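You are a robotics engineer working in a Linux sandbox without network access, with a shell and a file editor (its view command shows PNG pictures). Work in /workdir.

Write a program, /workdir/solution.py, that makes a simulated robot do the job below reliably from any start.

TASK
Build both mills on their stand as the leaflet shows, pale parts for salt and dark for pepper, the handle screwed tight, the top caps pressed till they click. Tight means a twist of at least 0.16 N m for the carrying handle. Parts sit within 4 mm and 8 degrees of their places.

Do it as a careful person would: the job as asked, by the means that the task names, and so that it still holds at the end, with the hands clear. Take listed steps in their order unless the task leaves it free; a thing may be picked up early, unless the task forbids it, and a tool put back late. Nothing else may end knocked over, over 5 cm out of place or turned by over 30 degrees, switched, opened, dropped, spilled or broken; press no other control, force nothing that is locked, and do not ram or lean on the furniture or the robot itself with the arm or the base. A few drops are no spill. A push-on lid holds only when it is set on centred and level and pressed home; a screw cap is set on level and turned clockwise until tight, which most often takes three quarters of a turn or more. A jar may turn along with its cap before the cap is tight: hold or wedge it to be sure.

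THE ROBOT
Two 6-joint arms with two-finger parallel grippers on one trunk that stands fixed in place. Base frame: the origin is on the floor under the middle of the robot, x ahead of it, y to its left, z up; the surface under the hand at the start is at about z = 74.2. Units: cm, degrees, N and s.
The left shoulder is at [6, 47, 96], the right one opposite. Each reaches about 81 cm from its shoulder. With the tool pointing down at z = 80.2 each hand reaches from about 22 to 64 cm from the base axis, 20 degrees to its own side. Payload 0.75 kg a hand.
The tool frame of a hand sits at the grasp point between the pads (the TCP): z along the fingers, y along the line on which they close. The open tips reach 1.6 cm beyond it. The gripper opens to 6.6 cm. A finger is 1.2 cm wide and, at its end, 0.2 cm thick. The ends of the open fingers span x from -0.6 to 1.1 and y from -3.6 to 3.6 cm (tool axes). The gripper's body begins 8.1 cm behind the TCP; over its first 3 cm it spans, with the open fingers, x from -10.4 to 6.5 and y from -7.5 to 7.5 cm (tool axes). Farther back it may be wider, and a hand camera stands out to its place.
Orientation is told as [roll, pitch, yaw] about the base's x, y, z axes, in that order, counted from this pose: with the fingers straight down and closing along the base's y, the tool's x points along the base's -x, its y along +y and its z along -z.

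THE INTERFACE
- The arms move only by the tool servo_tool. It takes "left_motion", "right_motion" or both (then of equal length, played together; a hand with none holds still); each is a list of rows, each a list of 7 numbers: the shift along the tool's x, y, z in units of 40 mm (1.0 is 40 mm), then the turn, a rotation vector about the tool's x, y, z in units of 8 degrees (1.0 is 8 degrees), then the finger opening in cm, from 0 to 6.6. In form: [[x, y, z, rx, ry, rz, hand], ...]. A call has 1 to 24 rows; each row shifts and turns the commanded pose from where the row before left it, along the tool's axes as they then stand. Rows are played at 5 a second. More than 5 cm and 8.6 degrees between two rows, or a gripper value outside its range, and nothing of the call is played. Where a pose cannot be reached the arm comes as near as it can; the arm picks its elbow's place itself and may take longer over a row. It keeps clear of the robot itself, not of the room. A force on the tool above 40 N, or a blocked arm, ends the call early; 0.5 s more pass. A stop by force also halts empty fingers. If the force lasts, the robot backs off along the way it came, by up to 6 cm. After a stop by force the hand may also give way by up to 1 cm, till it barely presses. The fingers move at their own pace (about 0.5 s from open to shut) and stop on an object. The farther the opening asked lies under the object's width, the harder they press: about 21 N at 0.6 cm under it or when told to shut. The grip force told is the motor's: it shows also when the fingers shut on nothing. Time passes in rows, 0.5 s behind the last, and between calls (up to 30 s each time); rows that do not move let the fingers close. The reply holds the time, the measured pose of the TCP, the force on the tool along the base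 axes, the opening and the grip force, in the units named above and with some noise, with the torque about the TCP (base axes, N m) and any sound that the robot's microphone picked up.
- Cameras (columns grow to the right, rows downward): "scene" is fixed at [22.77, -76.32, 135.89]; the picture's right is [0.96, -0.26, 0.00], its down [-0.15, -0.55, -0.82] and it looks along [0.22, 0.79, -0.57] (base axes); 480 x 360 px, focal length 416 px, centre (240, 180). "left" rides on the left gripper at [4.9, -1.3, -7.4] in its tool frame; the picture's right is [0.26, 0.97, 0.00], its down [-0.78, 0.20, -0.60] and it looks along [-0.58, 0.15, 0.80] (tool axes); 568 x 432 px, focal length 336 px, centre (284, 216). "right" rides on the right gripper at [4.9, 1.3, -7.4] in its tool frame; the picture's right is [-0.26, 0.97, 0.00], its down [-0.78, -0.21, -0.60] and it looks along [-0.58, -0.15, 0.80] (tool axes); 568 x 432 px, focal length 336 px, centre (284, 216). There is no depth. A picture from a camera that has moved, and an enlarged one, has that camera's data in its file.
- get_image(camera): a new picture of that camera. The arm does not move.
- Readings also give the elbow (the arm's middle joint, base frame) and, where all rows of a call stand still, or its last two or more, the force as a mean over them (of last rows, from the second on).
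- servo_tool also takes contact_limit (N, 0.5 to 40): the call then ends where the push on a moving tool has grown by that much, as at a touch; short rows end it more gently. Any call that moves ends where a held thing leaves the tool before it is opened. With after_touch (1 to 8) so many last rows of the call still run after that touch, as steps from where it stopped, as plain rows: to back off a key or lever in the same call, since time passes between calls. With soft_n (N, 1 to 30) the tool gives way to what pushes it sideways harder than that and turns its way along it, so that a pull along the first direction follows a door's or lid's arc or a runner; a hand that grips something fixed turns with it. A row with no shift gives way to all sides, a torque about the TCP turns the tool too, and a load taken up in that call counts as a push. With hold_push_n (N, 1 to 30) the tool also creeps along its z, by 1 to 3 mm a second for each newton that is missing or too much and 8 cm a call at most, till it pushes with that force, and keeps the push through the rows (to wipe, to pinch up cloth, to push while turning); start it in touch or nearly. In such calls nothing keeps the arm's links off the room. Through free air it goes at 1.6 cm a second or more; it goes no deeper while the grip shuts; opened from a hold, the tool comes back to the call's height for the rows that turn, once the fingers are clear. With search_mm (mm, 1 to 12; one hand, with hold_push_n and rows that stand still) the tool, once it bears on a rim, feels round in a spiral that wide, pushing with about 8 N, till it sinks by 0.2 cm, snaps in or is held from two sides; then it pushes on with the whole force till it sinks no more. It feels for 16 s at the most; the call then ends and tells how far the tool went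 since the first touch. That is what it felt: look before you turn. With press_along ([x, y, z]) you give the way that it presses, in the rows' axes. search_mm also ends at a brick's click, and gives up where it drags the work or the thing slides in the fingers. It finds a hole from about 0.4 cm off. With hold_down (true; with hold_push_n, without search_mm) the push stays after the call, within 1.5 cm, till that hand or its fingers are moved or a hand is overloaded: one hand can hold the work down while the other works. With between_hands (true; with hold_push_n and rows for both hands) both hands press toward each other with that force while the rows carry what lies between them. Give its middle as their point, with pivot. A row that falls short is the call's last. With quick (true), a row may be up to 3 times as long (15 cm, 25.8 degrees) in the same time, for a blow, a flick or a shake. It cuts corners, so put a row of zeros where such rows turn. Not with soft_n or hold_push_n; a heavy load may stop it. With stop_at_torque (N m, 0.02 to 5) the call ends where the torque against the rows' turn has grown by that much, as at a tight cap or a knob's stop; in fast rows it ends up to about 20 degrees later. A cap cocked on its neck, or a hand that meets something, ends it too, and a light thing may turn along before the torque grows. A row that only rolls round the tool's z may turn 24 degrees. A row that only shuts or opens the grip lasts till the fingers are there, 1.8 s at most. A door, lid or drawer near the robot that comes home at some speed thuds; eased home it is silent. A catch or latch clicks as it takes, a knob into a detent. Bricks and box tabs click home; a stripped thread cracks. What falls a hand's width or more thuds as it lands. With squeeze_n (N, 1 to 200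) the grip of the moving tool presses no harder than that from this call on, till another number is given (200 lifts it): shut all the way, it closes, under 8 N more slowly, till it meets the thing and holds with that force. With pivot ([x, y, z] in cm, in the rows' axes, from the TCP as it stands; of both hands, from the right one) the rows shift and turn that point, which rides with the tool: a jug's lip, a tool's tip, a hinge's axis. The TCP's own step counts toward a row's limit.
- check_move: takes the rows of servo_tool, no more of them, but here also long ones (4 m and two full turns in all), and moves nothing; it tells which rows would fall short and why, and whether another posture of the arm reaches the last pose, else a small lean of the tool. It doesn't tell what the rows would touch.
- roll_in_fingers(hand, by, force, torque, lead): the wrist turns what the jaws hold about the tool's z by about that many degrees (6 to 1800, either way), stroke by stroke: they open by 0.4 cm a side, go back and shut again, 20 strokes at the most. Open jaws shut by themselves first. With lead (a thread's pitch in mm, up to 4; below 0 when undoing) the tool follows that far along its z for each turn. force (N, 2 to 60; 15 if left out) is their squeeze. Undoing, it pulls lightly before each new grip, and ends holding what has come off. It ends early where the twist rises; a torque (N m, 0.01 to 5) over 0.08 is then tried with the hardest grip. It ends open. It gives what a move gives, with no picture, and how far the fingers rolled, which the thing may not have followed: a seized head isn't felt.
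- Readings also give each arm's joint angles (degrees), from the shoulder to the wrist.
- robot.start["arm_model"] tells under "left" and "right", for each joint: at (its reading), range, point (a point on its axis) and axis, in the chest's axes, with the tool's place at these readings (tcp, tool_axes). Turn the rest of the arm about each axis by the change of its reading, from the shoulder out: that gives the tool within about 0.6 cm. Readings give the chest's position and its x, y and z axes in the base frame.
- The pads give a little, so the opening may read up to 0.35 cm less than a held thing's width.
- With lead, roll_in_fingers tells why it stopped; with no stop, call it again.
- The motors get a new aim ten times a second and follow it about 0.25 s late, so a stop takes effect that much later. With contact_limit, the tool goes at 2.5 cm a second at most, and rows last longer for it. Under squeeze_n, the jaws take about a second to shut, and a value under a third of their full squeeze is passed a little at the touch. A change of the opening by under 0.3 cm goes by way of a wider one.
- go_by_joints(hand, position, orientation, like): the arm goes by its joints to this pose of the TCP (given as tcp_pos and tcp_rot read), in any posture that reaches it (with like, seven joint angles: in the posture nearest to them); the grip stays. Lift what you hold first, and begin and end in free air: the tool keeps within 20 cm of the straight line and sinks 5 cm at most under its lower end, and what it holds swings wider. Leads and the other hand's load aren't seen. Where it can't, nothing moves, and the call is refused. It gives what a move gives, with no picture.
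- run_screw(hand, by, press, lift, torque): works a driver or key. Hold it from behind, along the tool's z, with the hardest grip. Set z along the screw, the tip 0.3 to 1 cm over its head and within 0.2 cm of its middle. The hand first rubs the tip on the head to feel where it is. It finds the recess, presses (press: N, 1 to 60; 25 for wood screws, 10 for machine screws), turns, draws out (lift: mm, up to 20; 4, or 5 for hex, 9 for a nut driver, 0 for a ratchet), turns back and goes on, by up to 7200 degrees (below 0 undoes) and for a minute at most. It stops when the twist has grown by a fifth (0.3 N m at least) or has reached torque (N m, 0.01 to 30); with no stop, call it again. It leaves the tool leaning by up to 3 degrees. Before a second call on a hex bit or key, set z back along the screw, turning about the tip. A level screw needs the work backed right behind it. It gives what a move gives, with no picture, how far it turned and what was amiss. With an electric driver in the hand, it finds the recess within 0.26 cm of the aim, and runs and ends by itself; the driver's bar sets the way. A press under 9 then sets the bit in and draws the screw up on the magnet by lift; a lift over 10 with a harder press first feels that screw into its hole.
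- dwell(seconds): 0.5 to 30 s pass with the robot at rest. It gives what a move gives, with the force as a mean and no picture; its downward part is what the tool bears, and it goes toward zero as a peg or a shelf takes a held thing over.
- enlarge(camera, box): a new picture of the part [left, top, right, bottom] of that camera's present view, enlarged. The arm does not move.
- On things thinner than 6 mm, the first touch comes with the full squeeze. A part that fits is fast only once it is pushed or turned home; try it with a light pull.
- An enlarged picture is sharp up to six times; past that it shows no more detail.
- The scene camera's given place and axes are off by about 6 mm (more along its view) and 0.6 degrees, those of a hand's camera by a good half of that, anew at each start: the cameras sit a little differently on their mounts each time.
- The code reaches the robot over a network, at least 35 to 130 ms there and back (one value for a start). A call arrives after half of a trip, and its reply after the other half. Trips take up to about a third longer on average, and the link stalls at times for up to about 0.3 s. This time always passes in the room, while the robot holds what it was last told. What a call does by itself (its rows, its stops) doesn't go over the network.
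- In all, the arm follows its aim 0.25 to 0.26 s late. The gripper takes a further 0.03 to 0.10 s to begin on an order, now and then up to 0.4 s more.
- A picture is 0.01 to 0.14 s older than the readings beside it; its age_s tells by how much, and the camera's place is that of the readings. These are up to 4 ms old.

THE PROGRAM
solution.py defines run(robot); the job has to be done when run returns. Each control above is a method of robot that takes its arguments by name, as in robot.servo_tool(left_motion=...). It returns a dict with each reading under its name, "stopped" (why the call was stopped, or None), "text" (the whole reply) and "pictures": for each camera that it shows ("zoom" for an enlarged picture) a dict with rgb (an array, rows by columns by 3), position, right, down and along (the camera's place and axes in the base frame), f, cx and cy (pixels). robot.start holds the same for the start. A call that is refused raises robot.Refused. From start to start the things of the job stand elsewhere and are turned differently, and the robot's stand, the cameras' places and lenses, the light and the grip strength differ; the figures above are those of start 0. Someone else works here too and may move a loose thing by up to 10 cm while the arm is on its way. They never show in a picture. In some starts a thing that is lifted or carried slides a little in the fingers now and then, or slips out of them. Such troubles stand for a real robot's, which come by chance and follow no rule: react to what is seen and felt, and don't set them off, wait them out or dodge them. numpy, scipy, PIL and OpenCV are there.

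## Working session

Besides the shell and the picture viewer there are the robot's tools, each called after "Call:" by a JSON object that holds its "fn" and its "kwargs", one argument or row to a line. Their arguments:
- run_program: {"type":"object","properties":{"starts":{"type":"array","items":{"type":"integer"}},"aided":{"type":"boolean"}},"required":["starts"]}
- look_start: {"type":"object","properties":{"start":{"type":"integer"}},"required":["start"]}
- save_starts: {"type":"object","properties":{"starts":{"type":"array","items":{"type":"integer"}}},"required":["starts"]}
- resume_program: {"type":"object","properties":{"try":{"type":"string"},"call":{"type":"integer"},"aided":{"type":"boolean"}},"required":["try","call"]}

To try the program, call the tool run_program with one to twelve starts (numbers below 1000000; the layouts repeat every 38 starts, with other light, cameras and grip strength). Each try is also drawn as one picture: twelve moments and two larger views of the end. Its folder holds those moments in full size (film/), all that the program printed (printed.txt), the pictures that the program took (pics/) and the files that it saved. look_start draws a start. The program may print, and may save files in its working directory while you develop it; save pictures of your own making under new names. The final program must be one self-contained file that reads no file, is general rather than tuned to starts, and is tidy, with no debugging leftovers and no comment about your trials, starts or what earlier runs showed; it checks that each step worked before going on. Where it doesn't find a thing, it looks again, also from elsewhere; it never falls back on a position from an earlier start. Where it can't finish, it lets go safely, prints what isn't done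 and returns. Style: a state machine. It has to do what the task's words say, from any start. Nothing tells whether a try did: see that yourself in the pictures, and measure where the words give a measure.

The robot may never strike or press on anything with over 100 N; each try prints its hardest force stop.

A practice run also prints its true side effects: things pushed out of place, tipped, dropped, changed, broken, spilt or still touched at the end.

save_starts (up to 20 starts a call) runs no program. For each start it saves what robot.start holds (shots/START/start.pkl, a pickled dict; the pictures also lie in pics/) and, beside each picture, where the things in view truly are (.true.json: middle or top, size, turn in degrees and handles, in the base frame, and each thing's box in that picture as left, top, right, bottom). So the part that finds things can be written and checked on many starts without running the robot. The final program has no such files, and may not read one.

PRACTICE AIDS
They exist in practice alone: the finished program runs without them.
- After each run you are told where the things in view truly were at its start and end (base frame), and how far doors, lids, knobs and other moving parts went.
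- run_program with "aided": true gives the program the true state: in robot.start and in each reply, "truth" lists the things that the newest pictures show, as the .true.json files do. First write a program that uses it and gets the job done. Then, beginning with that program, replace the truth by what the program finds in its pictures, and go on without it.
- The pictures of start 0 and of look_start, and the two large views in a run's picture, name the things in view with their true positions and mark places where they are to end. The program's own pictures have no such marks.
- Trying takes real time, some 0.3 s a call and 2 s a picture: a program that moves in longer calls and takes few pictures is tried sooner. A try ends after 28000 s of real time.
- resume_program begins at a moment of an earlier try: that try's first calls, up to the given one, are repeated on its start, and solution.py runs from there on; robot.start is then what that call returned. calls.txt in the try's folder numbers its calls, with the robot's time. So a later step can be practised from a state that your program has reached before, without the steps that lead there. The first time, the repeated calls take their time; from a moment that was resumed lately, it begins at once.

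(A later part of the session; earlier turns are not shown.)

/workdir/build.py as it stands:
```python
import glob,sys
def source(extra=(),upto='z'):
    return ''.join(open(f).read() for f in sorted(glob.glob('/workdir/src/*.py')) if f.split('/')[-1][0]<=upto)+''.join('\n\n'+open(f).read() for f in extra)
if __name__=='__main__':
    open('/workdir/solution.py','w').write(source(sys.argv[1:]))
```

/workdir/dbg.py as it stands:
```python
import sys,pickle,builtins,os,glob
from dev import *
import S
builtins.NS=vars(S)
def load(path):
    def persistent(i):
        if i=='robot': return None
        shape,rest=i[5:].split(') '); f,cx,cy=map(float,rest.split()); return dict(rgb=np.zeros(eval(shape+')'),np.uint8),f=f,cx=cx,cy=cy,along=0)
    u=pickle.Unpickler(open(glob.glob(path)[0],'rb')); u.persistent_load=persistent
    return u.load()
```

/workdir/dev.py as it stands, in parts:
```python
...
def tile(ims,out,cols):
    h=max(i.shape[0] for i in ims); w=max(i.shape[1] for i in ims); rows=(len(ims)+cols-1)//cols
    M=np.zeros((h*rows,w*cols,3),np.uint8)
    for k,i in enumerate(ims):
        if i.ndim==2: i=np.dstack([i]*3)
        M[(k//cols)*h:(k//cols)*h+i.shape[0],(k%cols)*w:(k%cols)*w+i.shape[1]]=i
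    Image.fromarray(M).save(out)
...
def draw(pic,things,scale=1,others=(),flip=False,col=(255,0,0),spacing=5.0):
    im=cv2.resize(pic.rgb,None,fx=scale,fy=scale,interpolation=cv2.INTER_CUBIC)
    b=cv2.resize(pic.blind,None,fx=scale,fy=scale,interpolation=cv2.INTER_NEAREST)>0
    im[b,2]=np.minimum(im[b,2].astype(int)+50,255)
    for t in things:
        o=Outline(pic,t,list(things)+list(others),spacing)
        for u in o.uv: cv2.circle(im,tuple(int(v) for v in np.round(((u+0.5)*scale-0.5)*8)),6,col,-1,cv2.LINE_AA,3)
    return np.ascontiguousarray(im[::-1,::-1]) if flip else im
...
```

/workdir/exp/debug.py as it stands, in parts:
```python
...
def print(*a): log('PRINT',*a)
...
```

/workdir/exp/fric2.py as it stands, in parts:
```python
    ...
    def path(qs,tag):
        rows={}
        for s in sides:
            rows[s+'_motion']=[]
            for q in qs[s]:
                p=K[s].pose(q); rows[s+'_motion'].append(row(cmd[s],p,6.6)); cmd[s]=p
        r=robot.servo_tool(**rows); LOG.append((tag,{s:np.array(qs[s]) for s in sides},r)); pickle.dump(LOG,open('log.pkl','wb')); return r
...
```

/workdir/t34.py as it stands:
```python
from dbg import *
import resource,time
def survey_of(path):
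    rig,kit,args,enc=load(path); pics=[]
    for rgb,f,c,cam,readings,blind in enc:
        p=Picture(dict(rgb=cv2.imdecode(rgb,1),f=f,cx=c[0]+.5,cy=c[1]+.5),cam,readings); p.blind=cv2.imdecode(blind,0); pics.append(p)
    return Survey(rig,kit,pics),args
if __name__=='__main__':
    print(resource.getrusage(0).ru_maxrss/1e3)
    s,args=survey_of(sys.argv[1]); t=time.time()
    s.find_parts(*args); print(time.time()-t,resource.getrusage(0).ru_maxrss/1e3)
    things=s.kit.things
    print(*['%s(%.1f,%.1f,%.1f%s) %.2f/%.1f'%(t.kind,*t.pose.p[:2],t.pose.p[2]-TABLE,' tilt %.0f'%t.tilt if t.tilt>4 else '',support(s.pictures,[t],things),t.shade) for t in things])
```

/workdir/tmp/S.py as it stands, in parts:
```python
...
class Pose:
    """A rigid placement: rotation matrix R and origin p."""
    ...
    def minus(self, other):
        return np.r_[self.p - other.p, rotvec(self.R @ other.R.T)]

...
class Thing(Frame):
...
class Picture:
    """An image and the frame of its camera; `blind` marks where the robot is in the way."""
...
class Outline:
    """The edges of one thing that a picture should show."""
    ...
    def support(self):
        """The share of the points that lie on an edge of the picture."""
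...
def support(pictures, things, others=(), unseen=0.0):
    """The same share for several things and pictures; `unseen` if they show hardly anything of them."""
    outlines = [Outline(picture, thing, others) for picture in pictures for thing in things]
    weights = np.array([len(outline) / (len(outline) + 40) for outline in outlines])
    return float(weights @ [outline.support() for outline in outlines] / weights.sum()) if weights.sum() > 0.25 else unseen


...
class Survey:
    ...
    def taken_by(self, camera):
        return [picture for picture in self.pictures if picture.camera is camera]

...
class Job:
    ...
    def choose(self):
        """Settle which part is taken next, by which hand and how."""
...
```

```bash
cd /workdir && cut -c1-330 runs/026_start37/out.txt | awk '/^2[0-9][0-9] choose/{f=1} f' | grep -v "play .* [lr] [0-9][0-9] err" | head -150
```

```text
294 choose ('foot', 'salt') t=445 real=693 cpu=72
   plan left foot [34.05 14.84 74.13] lean 30 heading -19  []
294 approach ('foot', 'salt') t=445 real=693 cpu=72
   see 297 x3 0.52 l foot:0.52(316) moved [ 1.   -0.61 -0.28] tilt 1.2 true [33.9, 14.7, 75.0] tilt 0 err [ 1.16 -0.47 -0.25]
297 withdraw ('foot', 'salt') t=455 real=704 cpu=73
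      play 298 l 4 err [-0.03 -0.18 -0.04] [-0.22  0.31 -0.41 -0.32  0.31  0.33] F [6.3, -9.4, -7.4] M [-0.18, -0.01, -0.15] w 6.59 0.1
298 choose ('foot', 'salt') t=457 real=705 cpu=73
   plan left foot [35.05 14.23 73.85] lean 30 heading -18  []
298 approach ('foot', 'salt') t=457 real=709 cpu=76
      play 299 l 2 err [-0.34  0.14 -0.22] [-0.33  0.03  0.43 -0.08  0.06  0.01] F [-6.3, 8.0, 4.8] M [0.23, -0.02, 0.18] w 6.59 0.0
   see 300 x1 0.57 l foot:0.57(331) moved [ 0.09 -0.05  0.01] tilt 1.0 true [33.9, 14.7, 75.0] tilt 0 err [ 1.25 -0.52 -0.25]
      play 301 l 6 err [ 0.19 -0.2   0.22] [ 0.14 -0.11 -0.35 -0.25 -0.13  0.29] F [-4.2, 3.4, 5.6] M [0.21, -0.03, 0.17] w 6.59 0.1
   see 302 x1 0.59 l foot:0.59(387) moved [ 0.23 -0.21  0.09] tilt 0.8 true [33.9, 14.7, 75.0] tilt 0 err [ 1.48 -0.73 -0.16]
302 grasp ('foot', 'salt') t=464 real=718 cpu=77
      play 304 l 4 err [-0.11  0.03  0.34] [-0.16 -0.67  0.38 -0.29  0.18  0.14] F [-13.1, 11.9, 16.5] M [0.43, 0.03, 0.33] w 6.59 0.0
      play 305 l 2 err [ 0.07 -0.11  0.34] [-0.18 -0.39  0.02  0.5   0.36 -0.33] F [-18.0, 13.2, 23.5] M [1.19, -0.14, 0.58] w 6.59 0.2
      play 306 l 2 err [ 0.1  -0.12  0.34] [-0.1  -0.39 -0.15 -0.53  0.33  0.3 ] F [-18.9, 17.5, 28.6] M [0.96, 0.05, 0.54] w 6.59 0.4
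      play 307 l 2 err [ 0.13 -0.14  0.35] [-0.05 -0.38 -0.07  0.36  0.17 -0.2 ] F [-14.7, 11.1, 25.6] M [1.26, -0.2, 0.53] w 6.59 0.1
      play 308 l 2 err [ 0.16 -0.16  0.36] [-0.01 -0.38 -0.04  0.89  0.07 -1.26] F [-15.8, 8.0, 32.8] M [1.52, -0.06, 0.89] w 6.59 0.8
      play 309 l 2 err [ 0.12 -0.16  0.34] [ 0.01 -0.39 -0.07  0.17 -0.01  0.28] F [-13.2, 8.9, 29.9] M [1.51, -0.28, 0.62] w 6.59 0.1
   settle 304 +5 [-0.07  0.03  0.38] -> [ 0.13 -0.15  0.36] [-0.42 -0.45 -0.95] False
   !! 310 servo_tool stopped in row 1 (left hand): the force on the tool passed its limit at 49 N (the readings are from after the stop); the commanded pose is now the measured one None
PRINT Trouble in 'grasp': stopped in row 1 (left hand): the force on the tool passed its limit at 49 N (the readings are from after the stop); the commanded pose is now the measured one
310 recover ('foot', 'salt') t=473 real=728 cpu=77
      play 313 l 5 err [-0.13 -0.03 -0.11] [-0.09  0.1  -0.06 -0.86 -0.03 -0.65] F [6.6, -8.3, -8.4] M [-0.2, 0.03, -0.15] w 6.58 0.2
313 survey ('foot', 'salt') t=476 real=731 cpu=77
      play 319 l 6 err [-0.25  0.14 -0.36] [-0.04  0.19  0.42 -0.22  0.2  -0.03] F [-6.5, 6.8, -1.9] M [0.18, 0.21, -0.01] w 6.58 0.0
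      play 321 l 8 err [-0.14 -0.27 -0.15] [-0.14 -0.16  0.46 -0.66 -0.41  0.36] F [0.5, -0.3, -7.7] M [0.08, -0.28, 0.08] w 6.58 0.0
      play 323 l 9 err [-0.02  0.03  0.13] [ 0.2   0.12 -0.41 -0.38  0.57 -0.21] F [-15.1, 0.9, -5.2] M [0.05, -0.25, 0.09] w 6.58 0.0
      play 325 l 8 err [0.08 0.18 0.31] [ 0.09 -0.32 -0.12  0.36  0.1   0.52] F [5.8, -2.7, -0.3] M [0.03, 0.31, -0.08] w 6.58 0.0
      play 331 l 7 err [-0.12 -0.14  0.26] [-0.17 -0.12 -0.31 -0.11  0.27  0.07] F [-14.8, 11.2, -5.9] M [-0.17, -0.22, -0.03] w 6.58 0.0
      play 336 r 8 err [-0.13 -0.15 -0.69] [ 0.04  0.73  0.38 -0.03  0.06  0.24] F [-6.0, -9.0, -2.2] M [-0.2, 0.25, 0.0] w 6.62 0.1
      play 338 r 8 err [0.12 0.23 0.  ] [-0.06  0.28 -0.25  0.56 -0.19 -0.16] F [9.6, 4.6, -0.8] M [0.1, -0.31, -0.01] w 6.62 0.0
      play 340 r 9 err [-0.18  0.04 -0.28] [-0.04 -0.    0.55  0.34 -0.14  0.05] F [-15.3, -2.8, -5.5] M [-0.02, -0.32, -0.04] w 6.62 0.1
      play 342 r 8 err [-0.06 -0.05  0.07] [ 0.13 -0.1   0.01 -0.33  0.19 -0.34] F [-8.4, -5.4, -2.4] M [-0.1, 0.24, 0.06] w 6.62 0.0
      play 348 r 7 err [-0.15  0.    0.27] [ 0.09 -0.56  0.49  0.09 -0.18 -0.16] F [-17.0, -16.9, -8.3] M [0.18, -0.16, 0.01] w 6.62 0.1
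   FOUND 352 stand(48.3,4.7,0.0) 0.76/0.0 rack(61.7,4.6,0.0) 0.76/0.0 handle(49.1,4.8,2.5) 0.77/4.4 head(51.4,-13.3,0.1) 0.86/4.4 collar(43.6,-12.6,-0.0) 0.75/4.9 cap(40.6,20.3,0.1) 0.75/4.9 ring(34.7,-5.6,0.0) 0.72/3.9 head(49.6,21.0,0.1) 0.74/4.9 ring(33.8,25.0,0.0) 0.63/5.1 cap(56.8,5.7,0.1) 0.70/4.9 foot(36.9,4.3,-0.2) 0.60/
352 choose ('foot', 'salt') t=530 real=828 cpu=107
   plan left foot [36.94  4.34 73.97] lean 30 heading -74  []
352 approach ('foot', 'salt') t=530 real=838 cpu=114
   see 354 x3 0.49 l foot:0.49(324) moved [ 0.08 -0.65  0.1 ] tilt 0.9 true [36.8, 4.2, 75.0] tilt 0 err [ 0.21 -0.5  -0.02]
354 withdraw ('foot', 'salt') t=564 real=863 cpu=115
      play 355 l 4 err [ 0.08 -0.15 -0.14] [-0.07  0.39 -0.29 -0.07 -0.19  0.11] F [8.9, -8.8, -5.8] M [-0.12, -0.19, 0.16] w 6.58 0.1
355 choose ('foot', 'salt') t=566 real=865 cpu=115
PRINT Trouble in 'choose': no hand can take the foot
355 recover ('foot', 'salt') t=566 real=873 cpu=124
356 survey ('foot', 'salt') t=576 real=879 cpu=124
      play 362 l 6 err [-0.17  0.36 -0.41] [ 0.38  0.01  0.7  -0.18  0.07 -0.13] F [-7.1, 7.6, -2.2] M [0.19, 0.22, -0.05] w 6.58 0.1
      play 364 l 7 err [ 0.19 -0.28  0.03] [-0.07  0.33 -0.33 -0.55 -0.22  0.04] F [-0.2, -0.5, -7.5] M [-0.01, -0.25, 0.04] w 6.58 0.2
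      play 366 l 9 err [-0.09 -0.02 -0.03] [-0.    0.01  0.06 -0.09  0.19 -0.03] F [-16.3, 1.0, -5.4] M [0.02, -0.26, 0.09] w 6.58 0.2
      play 368 l 8 err [-0.02  0.13  0.08] [ 0.   -0.32  0.33  0.28 -0.21  0.22] F [-13.7, 8.6, -4.4] M [-0.09, -0.04, -0.04] w 6.58 0.1
      play 374 l 7 err [-0.24  0.12 -0.01] [ 0.01 -0.3   0.46 -0.3   0.15  0.24] F [-11.2, 10.4, -4.7] M [-0.23, -0.12, 0.02] w 6.58 0.1
      play 378 l 9 err [-0.01 -0.13  0.2 ] [-0.63 -0.49  0.06  0.43 -0.46 -0.96] F [9.0, -4.0, 3.8] M [-0.22, -0.22, 0.0] w 6.58 0.0
      play 379 r 7 err [-0.24 -0.13 -0.25] [ 0.19 -0.08  0.53 -0.07 -0.06 -0.02] F [-4.7, -6.5, -2.4] M [-0.2, 0.12, 0.02] w 6.62 0.0
      play 381 r 7 err [ 0.05  0.31 -0.12] [ 0.37  0.24  0.01  0.28 -0.41  0.3 ] F [-0.6, 1.4, -8.0] M [0.15, -0.24, -0.06] w 6.62 0.0
      play 383 r 9 err [-0.03 -0.1   0.03] [-0.22 -0.02 -0.03  0.24  0.18 -0.42] F [-15.3, -2.3, -5.5] M [0.0, -0.29, 0.0] w 6.62 0.0
      play 385 r 8 err [0.17 0.03 0.05] [ 0.02  0.51 -0.92 -0.25  0.62  0.04] F [-13.5, -9.1, -5.1] M [0.16, -0.14, 0.05] w 6.62 0.1
      play 391 r 7 err [-0.22 -0.15  0.05] [-0.17 -0.75  1.03  0.57 -0.53 -0.22] F [-11.6, -11.8, -5.1] M [0.2, -0.2, 0.05] w 6.62 0.0
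   FOUND 395 stand(48.3,4.6,0.0) 0.75/0.0 rack(61.7,4.6,0.0) 0.75/0.0 handle(49.1,4.7,2.5) 0.75/4.4 head(51.4,-13.3,0.2) 0.86/4.5 collar(43.6,-12.6,0.0) 0.73/4.9 cap(40.6,20.3,0.0) 0.74/4.9 head(49.6,21.0,0.1) 0.72/4.9 ring(34.7,-5.6,0.1) 0.66/3.9 ring(33.8,25.0,0.0) 0.65/5.2 cap(56.8,5.7,0.1) 0.68/4.9 spring(28.9,-3.4,0.0) 0.68
395 choose ('foot', 'salt') t=628 real=989 cpu=165
   plan left foot [34.03 14.59 74.12] lean 30 heading -19  []
395 approach ('foot', 'salt') t=628 real=993 cpu=169
   see 397 x3 0.56 l foot:0.56(313) moved [ 0.9  -0.51 -0.25] tilt 0.6 true [33.9, 14.5, 75.0] tilt 0 err [ 1.04 -0.42 -0.24]
397 withdraw ('foot', 'salt') t=662 real=1012 cpu=170
      play 398 l 4 err [-0.13 -0.18 -0.26] [-0.39  0.54 -0.06  0.87 -0.14 -1.15] F [6.1, -7.9, -7.1] M [-0.21, -0.01, -0.16] w 6.58 0.1
398 choose ('foot', 'salt') t=664 real=1014 cpu=170
   plan left foot [34.93 14.08 73.86] lean 30 heading -19  []
398 approach ('foot', 'salt') t=664 real=1018 cpu=174
      play 399 l 2 err [-0.28  0.12 -0.05] [-0.11 -0.21  0.17 -1.71  0.15  1.87] F [-6.0, 7.8, 3.6] M [0.23, 0.04, 0.2] w 6.58 0.0
   see 400 x1 0.57 l foot:0.57(327) moved [ 0.02 -0.1   0.02] tilt 0.6 true [33.9, 14.5, 75.0] tilt 0 err [ 1.06 -0.52 -0.21]
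      play 401 l 6 err [ 0.06 -0.06 -0.09] [ 0.16  0.19 -0.09  0.28 -0.38 -0.15] F [-5.2, 7.6, 6.2] M [0.21, -0.05, 0.19] w 6.58 0.1
   see 402 x1 0.62 l foot:0.62(382) moved [ 0.12 -0.07  0.03] tilt 0.4 true [33.9, 14.5, 75.0] tilt 0 err [ 1.17 -0.59 -0.18]
402 grasp ('foot', 'salt') t=671 real=1025 cpu=175
      play 404 l 3 err [-0.08  0.08  0.16] [-0.04 -0.4   0.41  0.58 -0.05 -0.84] F [-7.2, 7.2, 7.2] M [0.01, 0.0, 0.12] w 6.58 0.0
      play 405 l 2 err [ 0.13 -0.09  0.21] [-0.05 -0.15 -0.16  0.18  0.28 -0.25] F [-12.7, 13.2, 17.0] M [0.39, 0.05, 0.32] w 6.58 0.0
      play 406 l 2 err [ 0.16 -0.13  0.19] [-0.02 -0.1  -0.11  1.11  0.12 -0.23] F [-6.9, 4.8, 15.6] M [0.57, -0.14, 0.12] w 6.57 0.0
      play 407 l 2 err [ 0.15 -0.19  0.18] [ 0.   -0.07 -0.28  0.19  0.02  1.04] F [-4.8, 4.6, 14.5] M [0.65, -0.27, 0.01] w 6.58 0.0
      play 408 l 2 err [ 0.17 -0.16  0.2 ] [ 0.07 -0.12 -0.18  0.54 -0.09  0.24] F [0.1, 0.0, 13.8] M [0.31, -0.13, -0.17] w 6.58 0.0
      play 409 l 2 err [ 0.18 -0.17  0.21] [ 0.05 -0.11 -0.23  0.45  0.01  0.04] F [2.6, 0.6, 10.5] M [0.32, -0.25, -0.41] w 6.56 0.1
   settle 404 +5 [-0.03  0.04  0.22] -> [ 0.2  -0.17  0.21] [-0.15 -0.38 -0.56] False
      play 411 l 5 err [-0.46  0.07 -0.6 ] [-0.29  0.6   0.12 -1.35 -0.11  0.32] F [-1.3, -1.4, -7.6] M [-0.23, -0.01, -0.16] w 4.66 24.0
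411 carry ('foot', 'salt') t=682 real=1033 cpu=175
412 align ('foot', 'salt') t=685 real=1037 cpu=175
      play 413 l 3 err [ 0.08 -0.03  0.04] [ 0.1   0.01 -0.04 -0.38 -0.23  0.34] F [-0.4, 0.5, 3.9] M [0.18, 0.21, 0.1] w 4.66 24.2
   see 416 x3 0.39 lr foot:0.52(361)/0.25(185) stand:0.16(79)/0.72(275) moved [ 0.13 -0.11 -0.14] tilt 1.2 true [47.2, 12.6, 78.9] tilt 1 err [ 1.3  -0.56 -0.04]
      play 418 l 2 err [0.07 0.04 0.17] [ 0.02 -0.17 -0.08  0.22  0.24 -0.42] F [-1.6, -0.7, 4.6] M [0.22, 0.13, 0.02] w 4.66 23.9
      play 419 l 2 err [-0.01  0.07  0.05] [ 0.02 -0.13  0.16  0.23 -0.02 -0.53] F [-10.1, 7.0, 3.0] M [0.16, 0.1, 0.02] w 4.66 23.3
   settle 417 +2 [ 0.13 -0.12  0.82] -> [-0.02  0.07  0.08] [-0.26 -0.25  0.5 ] True
419 thread ('foot', 'salt') t=696 real=1053 cpu=177
      play 420 l 5 err [ 0.31 -0.25  0.81] [-0.   -0.71 -0.04  0.64 -0.5  -0.4 ] F [-7.3, 6.7, 9.8] M [0.42, 0.16, -0.04] w 4.58 21.5
420 lower ('foot', 'salt') t=698 real=1056 cpu=177
      play 421 l 3 err [ 0.32 -0.31  0.68] [ 0.15 -0.47 -0.37 -1.13 -0.33  1.37] F [-6.8, 5.1, 11.8] M [0.12, -0.17, -0.16] w 4.57 21.3
421 release ('foot', 'salt') t=699 real=1058 cpu=177
      play 423 l 5 err [-0.09 -0.26 -0.27] [-0.22  0.5  -0.34 -0.37 -0.03 -0.75] F [9.3, -9.4, -6.0] M [-0.16, -0.25, -0.04] w 6.55 0.1
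423 inspect ('foot', 'salt') t=706 real=1069 cpu=177
   see 425 x3 0.28 lr foot:0.25(374)/0.30(252) moved [-0.04  0.2  -0.1 ] tilt 1.7 true [47.3, 12.5, 77.4] tilt 15 err [ 1.4  -0.48 -0.39]
PRINT Trouble in 'inspect': the foot is not seen where it should be
425 recover ('foot', 'salt') t=706 real=1073 cpu=178
426 survey ('foot', 'salt') t=709 real=1075 cpu=178
      play 433 l 7 err [-0.27  0.3  -0.39] [-0.12 -0.11  0.79  0.18 -0.   -0.21] F [-5.6, 8.0, -1.5] M [0.21, 0.16, -0.03] w 6.55 0.0
      play 435 l 8 err [ 0.06 -0.21 -0.1 ] [-0.05  0.28 -0.05 -0.44 -0.26  0.17] F [1.0, -1.3, -7.3] M [0.01, -0.26, 0.03] w 6.55 0.0
      play 437 l 9 err [-0.01 -0.18  0.1 ] [-0.15  0.19 -0.49 -0.16  0.46 -0.03] F [-15.8, 2.8, -5.2] M [-0.07, -0.24, 0.06] w 6.55 0.2
      play 439 l 8 err [-0.01  0.3   0.08] [ 0.19 -0.21  0.17  0.23  0.3   0.51] F [-14.0, 9.9, -4.2] M [0.06, 0.22, -0.03] w 6.55 0.1
      play 445 l 7 err [-0.19  0.04 -0.05] [-0.05 -0.33  0.63 -0.2  -0.24  0.13] F [-12.0, 12.6, -5.3] M [-0.18, -0.12, 0.0] w 6.55 0.3
      play 450 r 6 err [ 0.11 -0.24 -0.35] [-0.4   0.66 -0.09 -0.13  0.46 -0.08] F [-5.9, -7.1, -1.5] M [-0.21, 0.23, 0.0] w 6.62 0.0
      play 452 r 8 err [-0.15  0.07 -0.12] [-0.29 -0.31  0.56  0.72 -0.4  -0.41] F [1.4, 1.5, -6.9] M [-0.02, -0.25, -0.02] w 6.62 0.1
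      play 454 r 9 err [ 0.05  0.14 -0.01] [ 0.09  0.36 -0.52  0.18  0.44  0.17] F [-15.3, -1.4, -5.0] M [0.04, -0.22, -0.08] w 6.62 0.1
      play 456 r 8 err [ 0.12 -0.19 -0.  ] [-0.18  0.21 -0.34 -0.24  0.38 -0.57] F [-9.1, -5.1, -2.9] M [-0.13, 0.25, 0.05] w 6.62 0.1
      play 462 r 7 err [-0.15 -0.01  0.02] [ 0.05 -0.36  0.51  0.17 -0.3   0.09] F [-11.6, -10.1, -5.5] M [0.23, -0.14, 0.09] w 6.62 0.1
      play 466 r 9 err [ 0.14 -0.1   0.08] [-0.55 -0.57  0.36  0.15 -0.75 -0.48] F [8.3, 4.7, 4.5] M [0.12, -0.26, 0.02] w 6.62 0.1
   FOUND 466 stand(48.3,4.7,0.0) 0.69/0.0 rack(61.7,4.6,0.0) 0.75/0.0 handle(49.1,4.7,2.5) 0.73/4.4 head(51.4,-13.3,0.2) 0.87/4.4 collar(43.6,-12.6,0.0) 0.73/4.8 head(49.6,21.0,0.1) 0.73/4.9 cap(40.6,20.3,0.1) 0.74/4.9 ring(34.7,-5.6,0.1) 0.66/3.9 cap(56.8,5.7,0.1) 0.71/4.9 ring(33.8,25.0,0.0) 0.62/5.2 collar(48.0,30.4,-0.1) 0.6
466 choose ('foot', 'salt') t=767 real=1233 cpu=241
   plan left foot [36.93  4.34 74.  ] lean 30 heading -34  []
466 approach ('foot', 'salt') t=767 real=1237 cpu=245
   see 468 x2 0.56 l foot:0.56(313) moved [ 0.55 -0.28 -0.1 ] tilt 0.4 true [36.8, 4.2, 75.0] tilt 0 err [ 0.68 -0.13 -0.2 ]
468 withdraw ('foot', 'salt') t=801 real=1261 cpu=246
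      play 469 l 4 err [ 0.05 -0.03 -0.3 ] [-0.    0.42  0.13  1.04 -0.58 -1.37] F [6.3, -11.2, -7.4] M [-0.25, -0.11, -0.12] w 6.55 0.1
469 choose ('foot', 'salt') t=803 real=1262 cpu=246
469 survey ('foot', 'salt') t=803 real=1262 cpu=246
470 report ('foot', 'salt') t=806 real=1264 cpu=246
PRINT Not done: salt foot, pepper foot, salt spindle, pepper spindle, salt spring, pepper spring, salt ring, pepper ring, salt barrel, pepper barrel, salt collar, pepper collar, salt head, pepper head, salt cap, pepper cap
END 470 16 01:07:29
```

```bash
cd /workdir && cat > t38.py <<'E'
from dbg import *
def obs_of(run,n):
    job,name,n,(meta,subjects)=load('runs/%s/ck/%04d_obs.pkl'%(run,n)); pics=[]
    files=sorted(glob.glob('runs/%s/pics/*.png'%run))
    return job,meta,subjects,files
if __name__=='__main__':
    job,meta,subjects,files=obs_of('026_start37',297); print(files[18:26],len(files))
E
python3 t38.py; ls runs/026_start37/pics | sed -n 100,110p; grep -n "get_image\|enlarge" runs/026_start37/calls.txt | awk -F: '{print NR": "$2}' | sed -n 40,50p; cat t29.py | head -30
```

```text
['runs/026_start37/pics/037_right.png', 'runs/026_start37/pics/040_right.png', 'runs/026_start37/pics/042_right.png', 'runs/026_start37/pics/044_right.png', 'runs/026_start37/pics/047_right.png', 'runs/026_start37/pics/051_left.png', 'runs/026_start37/pics/056_right.png', 'runs/026_start37/pics/059_right.png'] 122
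330_zoom.png
333_left.json
333_left.png
337_left.json
337_left.png
339_left.json
339_left.png
352_zoom.json
352_zoom.png
353_zoom.json
353_zoom.png
40: 218 341.4 s get_image
41: 233 362.5 s get_image
42: 249 384.3 s get_image
43: 264 404.5 s get_image
44: 278 424.5 s get_image
45: 292 445.0 s get_image
46: 293 445.1 s enlarge
47: 294 445.2 s enlarge
48: 297 454.9 s get_image
49: 300 461.5 s get_image
50: 302 464.0 s get_image
from dbg import *
for f in ('023_start0/ck/0479_grasp','023_start0/ck/0487_recover','023_start9/ck/0062_engage','023_start9/ck/0063_recover'):
    job=load('runs/'+f+'.pkl')[0]; a=job.arm
    print(f,a.side,'q',np.degrees(a.joints.q),'aim',np.degrees(a.aim),'tool',a.tool.pose.p, 'aim pose',a.kinematics.pose(a.aim).p,'read pose',a.kinematics.pose(a.joints.q).p)
    if 'grasp' in f: print([np.degrees(q).round() for q in line(a,job.grasp_pose())])
    if 'engage' in f: print(sweep(a,job.goal.point,job.grip,job.obstacles,5.2),bearing(job.facing[:,0]),[(h,np.degrees(a.kinematics.solve(Pose(job.goal.point,turn_z(h))@job.grip)).round()) for h in range(10,100,10)])
```

View /workdir/runs/026_start37/ov/0297_0.jpg

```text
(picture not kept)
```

```bash
cd /workdir && cat > t39.py <<'E'
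from dbg import *
for d in sorted(glob.glob('runs/026_*')):
    j0=load(d+'/ck/0000_survey.pkl')[0]
    fs=sorted(glob.glob(d+'/ck/*choose.pkl'))
    for f in (fs[0],fs[1],fs[-1]):
        j=load(f)[0]
        print(f[5:],*['%s mount %s off %s'%(a.side[0],a.camera.local.minus(b.camera.local)*[1,1,1,57.3,57.3,57.3],np.degrees(a.joints.local.angles).round(1)) for a,b in zip(j.arms,j0.arms)])
E
python3 t39.py; python3 - <<'E'
import sys; sys.path.insert(0,'/workdir')
from dev import *
import glob
tile([cv2.imread(f)[:,:,::-1] for f in sorted(glob.glob('/workdir/runs/026_start37/ov/0040_s*.jpg'))[4:10]],'/workdir/tmp/v.png',3)
E
```

```text
026_start0/ck/0040_choose.pkl l mount [-0.16 -0.21  0.17  0.02 -0.16  0.19] off [ 1.6 -0.4  0.1 -2.7  1.9  4.6] r mount [-0.18  0.03  0.03 -0.11 -0.01 -0.11] off [-0.7 -0.2 -0.1  2.4  0.3 -3. ]
026_start0/ck/0266_choose.pkl l mount [-0.16 -0.2   0.15  0.07 -0.14  0.23] off [ 1.5 -0.4  0.2 -2.6  1.8  4.5] r mount [-0.16  0.01  0.02 -0.18 -0.07 -0.18] off [-0.6 -0.2  0.1  2.3  0.  -2.9]
026_start0/ck/0795_choose.pkl l mount [-0.15 -0.2   0.11  0.13 -0.17  0.26] off [ 1.5 -0.4  0.3 -2.6  1.7  4.4] r mount [-0.15  0.01  0.02 -0.22 -0.12 -0.2 ] off [-0.6 -0.2  0.1  2.3 -0.  -3. ]
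026_start12/ck/0040_choose.pkl l mount [ 0.05  0.04  0.09 -0.27  0.29 -0.69] off [ 1.1  0.2 -0.1 -1.9  0.8  0.8] r mount [-0.26  0.15  0.45  0.04 -0.13  0.2 ] off [ 0.  -0.2 -0.1  0.7 -0.8  0.2]
026_start12/ck/0060_choose.pkl l mount [ 0.05  0.04  0.1  -0.28  0.29 -0.68] off [ 1.1  0.2 -0.1 -1.9  0.8  0.8] r mount [-0.25  0.13  0.45 -0.05 -0.18  0.15] off [ 0.1 -0.1 -0.1  0.6 -0.8  0.5]
026_start12/ck/0869_choose.pkl l mount [-0.02  0.15  0.29 -0.23  0.37 -0.39] off [ 1.1  0.  -0.2 -1.8  0.9  0.6] r mount [-0.24  0.14  0.45 -0.03 -0.27  0.19] off [ 0.1 -0.  -0.1  0.6 -1.   0.4]
026_start18/ck/0040_choose.pkl l mount [-0.2  -0.18 -0.02  0.53  0.1   0.11] off [ 1.  -0.2 -0.3 -2.2  1.8  0.5] r mount [-0.07 -0.6  -0.11 -0.   -0.04 -0.38] off [-0.4  0.4 -0.   0.6  0.9 -0.5]
026_start18/ck/0287_choose.pkl l mount [-0.19 -0.18 -0.03  0.56  0.12  0.14] off [ 0.8 -0.3 -0.3 -2.1  1.7  0.3] r mount [-0.15 -0.58  0.15 -0.22 -0.02 -0.18] off [-0.4  0.1 -0.1  0.5  1.2 -0.5]
026_start18/ck/0674_choose.pkl l mount [-0.19 -0.16 -0.02  0.64  0.09  0.18] off [ 0.9 -0.3 -0.1 -2.1  1.6  0.4] r mount [-0.23 -0.45  0.33  0.02  0.02  0.09] off [-0.3 -0.1 -0.1  0.6  1.3 -0.9]
026_start28/ck/0040_choose.pkl l mount [0.8  0.15 0.19 0.05 0.26 0.12] off [ 0.2 -0.1 -0.3  1.   0.6 -1.1] r mount [-0.21 -0.4   0.24  0.15  0.03  0.33] off [ 0.5  0.  -0.4 -0.4 -1.5 -0.3]
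026_start28/ck/0262_choose.pkl l mount [0.8  0.15 0.18 0.05 0.27 0.13] off [ 0.1 -0.1 -0.2  1.   0.5 -1.3] r mount [-0.19 -0.4   0.25  0.13 -0.07  0.34] off [ 0.6  0.1 -0.4 -0.5 -1.6 -0.2]
026_start28/ck/0872_choose.pkl l mount [0.81 0.16 0.19 0.06 0.18 0.15] off [ 0.2 -0.  -0.3  1.1  0.5 -1.3] r mount [-0.19 -0.38  0.26  0.2  -0.14  0.42] off [ 0.6  0.1 -0.4 -0.5 -1.7 -0.3]
026_start3/ck/0040_choose.pkl l mount [ 0.16  0.17  0.11  0.23 -0.17 -0.08] off [-0.  -0.4  0.3 -0.7 -0.   6.1] r mount [ 0.01 -0.32  0.23  0.07 -0.06  0.16] off [-0.2  0.3 -0.8 -0.7  2.9 -1.6]
026_start3/ck/0292_choose.pkl l mount [ 0.16  0.17  0.1   0.22 -0.17 -0.08] off [-0.1 -0.4  0.2 -0.7 -0.   6. ] r mount [ 0.01 -0.3   0.23  0.13 -0.08  0.23] off [-0.2  0.3 -0.7 -0.7  2.9 -1.6]
026_start3/ck/0816_choose.pkl l mount [ 0.17  0.17  0.12  0.28 -0.23 -0.12] off [-0.1 -0.3  0.2 -0.6 -0.1  6.1] r mount [ 0.03 -0.31  0.23  0.09 -0.15  0.2 ] off [-0.2  0.4 -0.8 -0.7  2.8 -1.6]
026_start37/ck/0040_choose.pkl l mount [ 0.27 -0.31  0.21 -0.02  0.47 -1.35] off [-2.  -0.6 -0.8  6.3  0.7  3.2] r mount [ 0.24 -0.3   0.09 -0.39  0.12  0.36] off [-0.5  0.2 -0.7  1.2  0.4 -0.6]
026_start37/ck/0043_choose.pkl l mount [ 0.27 -0.31  0.21 -0.04  0.48 -1.36] off [-2.  -0.6 -0.8  6.4  0.7  3.2] r mount [ 0.24 -0.3   0.09 -0.39  0.12  0.36] off [-0.5  0.2 -0.7  1.2  0.4 -0.6]
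026_start37/ck/0469_choose.pkl l mount [ 0.35 -0.3   0.03 -0.14  0.37 -1.38] off [-2.1 -0.3 -0.9  6.5  0.6  3.3] r mount [ 0.23 -0.28  0.08 -0.34  0.14  0.47] off [-0.4 -0.  -0.3  1.1  0.2 -0.6]
026_start6/ck/0040_choose.pkl l mount [ 0.07  0.02  0.06  0.19  0.17 -0.07] off [ 0.7  0.1 -0.5 -0.7 -0.6 -1.8] r mount [ 0.06 -0.13  0.23  0.43  0.28  0.69] off [ 0.6  0.2 -0.1 -0.9 -3.2 -1. ]
026_start6/ck/0058_choose.pkl l mount [ 0.08  0.01  0.05  0.17  0.13 -0.08] off [ 0.7  0.1 -0.3 -0.7 -0.8 -1.8] r mount [ 0.06 -0.13  0.23  0.43  0.28  0.69] off [ 0.6  0.2 -0.1 -0.9 -3.2 -1. ]
026_start6/ck/1026_choose.pkl l mount [ 0.1  -0.01  0.04  0.1   0.08 -0.14] off [ 0.7  0.1 -0.2 -0.7 -1.  -1.8] r mount [ 0.02 -0.19  0.37  0.46  0.29  0.57] off [ 0.6  0.1 -0.1 -0.9 -3.3 -1. ]
026_start9/ck/0040_choose.pkl l mount [-0.02 -0.08  0.16  0.17 -0.08 -0.11] off [ 1.6 -0.4 -0.  -3.8  2.9 -2.3] r mount [ 0.3  -0.35 -0.11  0.29  0.14  0.03] off [-1.  -0.3  0.1  2.   2.5  0.2]
026_start9/ck/0360_choose.pkl l mount [-0.01 -0.06  0.15  0.22 -0.14 -0.04] off [ 1.5 -0.3 -0.  -3.7  2.8 -2.4] r mount [ 0.34 -0.4  -0.1   0.06 -0.07 -0.09] off [-0.8 -0.2  0.2  1.8  2.4  0.7]
026_start9/ck/0877_choose.pkl l mount [-0.   -0.05  0.14  0.31 -0.2  -0.03] off [ 1.5 -0.4  0.2 -3.7  2.6 -2.4] r mount [ 0.33 -0.37 -0.1   0.16 -0.05  0.01] off [-0.8 -0.2  0.2  1.9  2.3  0.6]
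```

View /workdir/tmp/v.png

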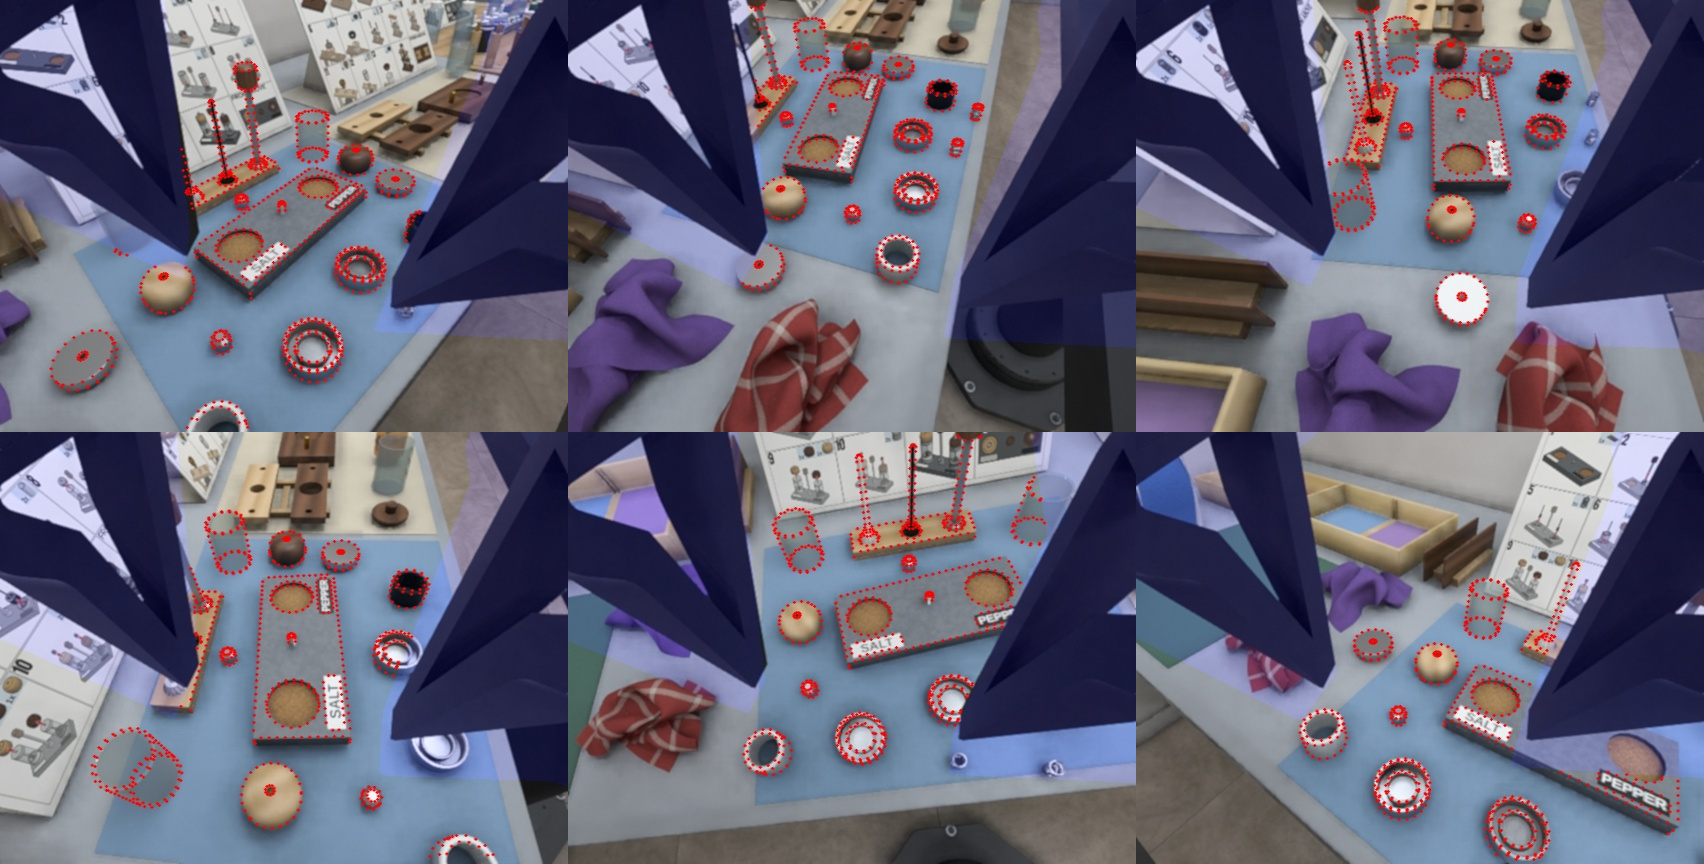

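```bash
cd /workdir && cat > t40.py <<'E'
from t34 import *
ims=[]
for d in sorted(glob.glob('runs/026_*')):
    s,args=survey_of(d+'/ck/0040_surveypics.pkl'); j0=load(d+'/ck/0000_survey.pkl')[0]
    for a,b in zip(s.rig.arms,j0.arms):
        pal=np.max([p.rgb for p in s.taken_by(a.camera)],axis=0)
        pic=Picture(dict(s.rig.lenses[a.side],rgb=pal),a.camera); f=Thing('open fingers',Pose(),a.tool)
        print(d,a.side,a.camera.local.minus(b.camera.local)*[1,1,1,57.3,57.3,57.3],'%.2f'%Outline(pic,f).support(),a.width,s.rig.lenses[a.side]['f'])
        if '37' in d or '28' in d: ims.append(draw(pic,[f],1,flip=True))
tile(ims,'tmp/v.png',2)
E
python3 t40.py
```

```text
runs/026_start0 left [-0.19 -0.23  0.19 -0.04 -0.05  0.12] 0.99 6.58 336.2
runs/026_start0 right [-0.18  0.04  0.06 -0.05 -0.02 -0.07] 0.99 6.58 336.2
runs/026_start12 left [ 0.08  0.07  0.02  0.1   0.21 -0.63] 0.72 6.63 336.2
runs/026_start12 right [-0.27  0.12  0.46 -0.12 -0.08  0.15] 0.99 6.63 336.2
runs/026_start18 left [-0.2  -0.23  0.01  0.26  0.01 -0.02] 0.99 6.62 336.2
runs/026_start18 right [-0.05 -0.57 -0.25  0.32  0.11 -0.38] 0.74 6.6 336.2
runs/026_start28 left [ 0.79  0.13  0.21 -0.05  0.25  0.07] 0.99 6.57 336.2
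runs/026_start28 right [-0.21 -0.42  0.26  0.08 -0.04  0.3 ] 0.99 6.63 336.2
runs/026_start3 left [ 0.13  0.15  0.12  0.12 -0.01 -0.16] 0.99 6.62 336.2
runs/026_start3 right [-0.   -0.33  0.25  0.04 -0.02  0.15] 0.98 6.6 336.2
runs/026_start37 left [ 0.26 -0.25  0.39  0.5   0.11 -1.37] 0.79 6.6 336.2
runs/026_start37 right [ 0.23 -0.27  0.11 -0.23  0.11  0.46] 0.99 6.6 336.2
runs/026_start6 left [ 0.08  0.    0.09  0.13  0.05 -0.11] 1.00 6.62 336.2
runs/026_start6 right [ 0.1  -0.19  0.14 -0.06  0.24  0.57] 0.71 6.61 336.2
runs/026_start9 left [-0.04 -0.09  0.16  0.11 -0.01 -0.16] 0.99 6.59 336.2
runs/026_start9 right [ 0.3  -0.36 -0.09  0.2   0.13  0.02] 1.00 6.6 336.2
```

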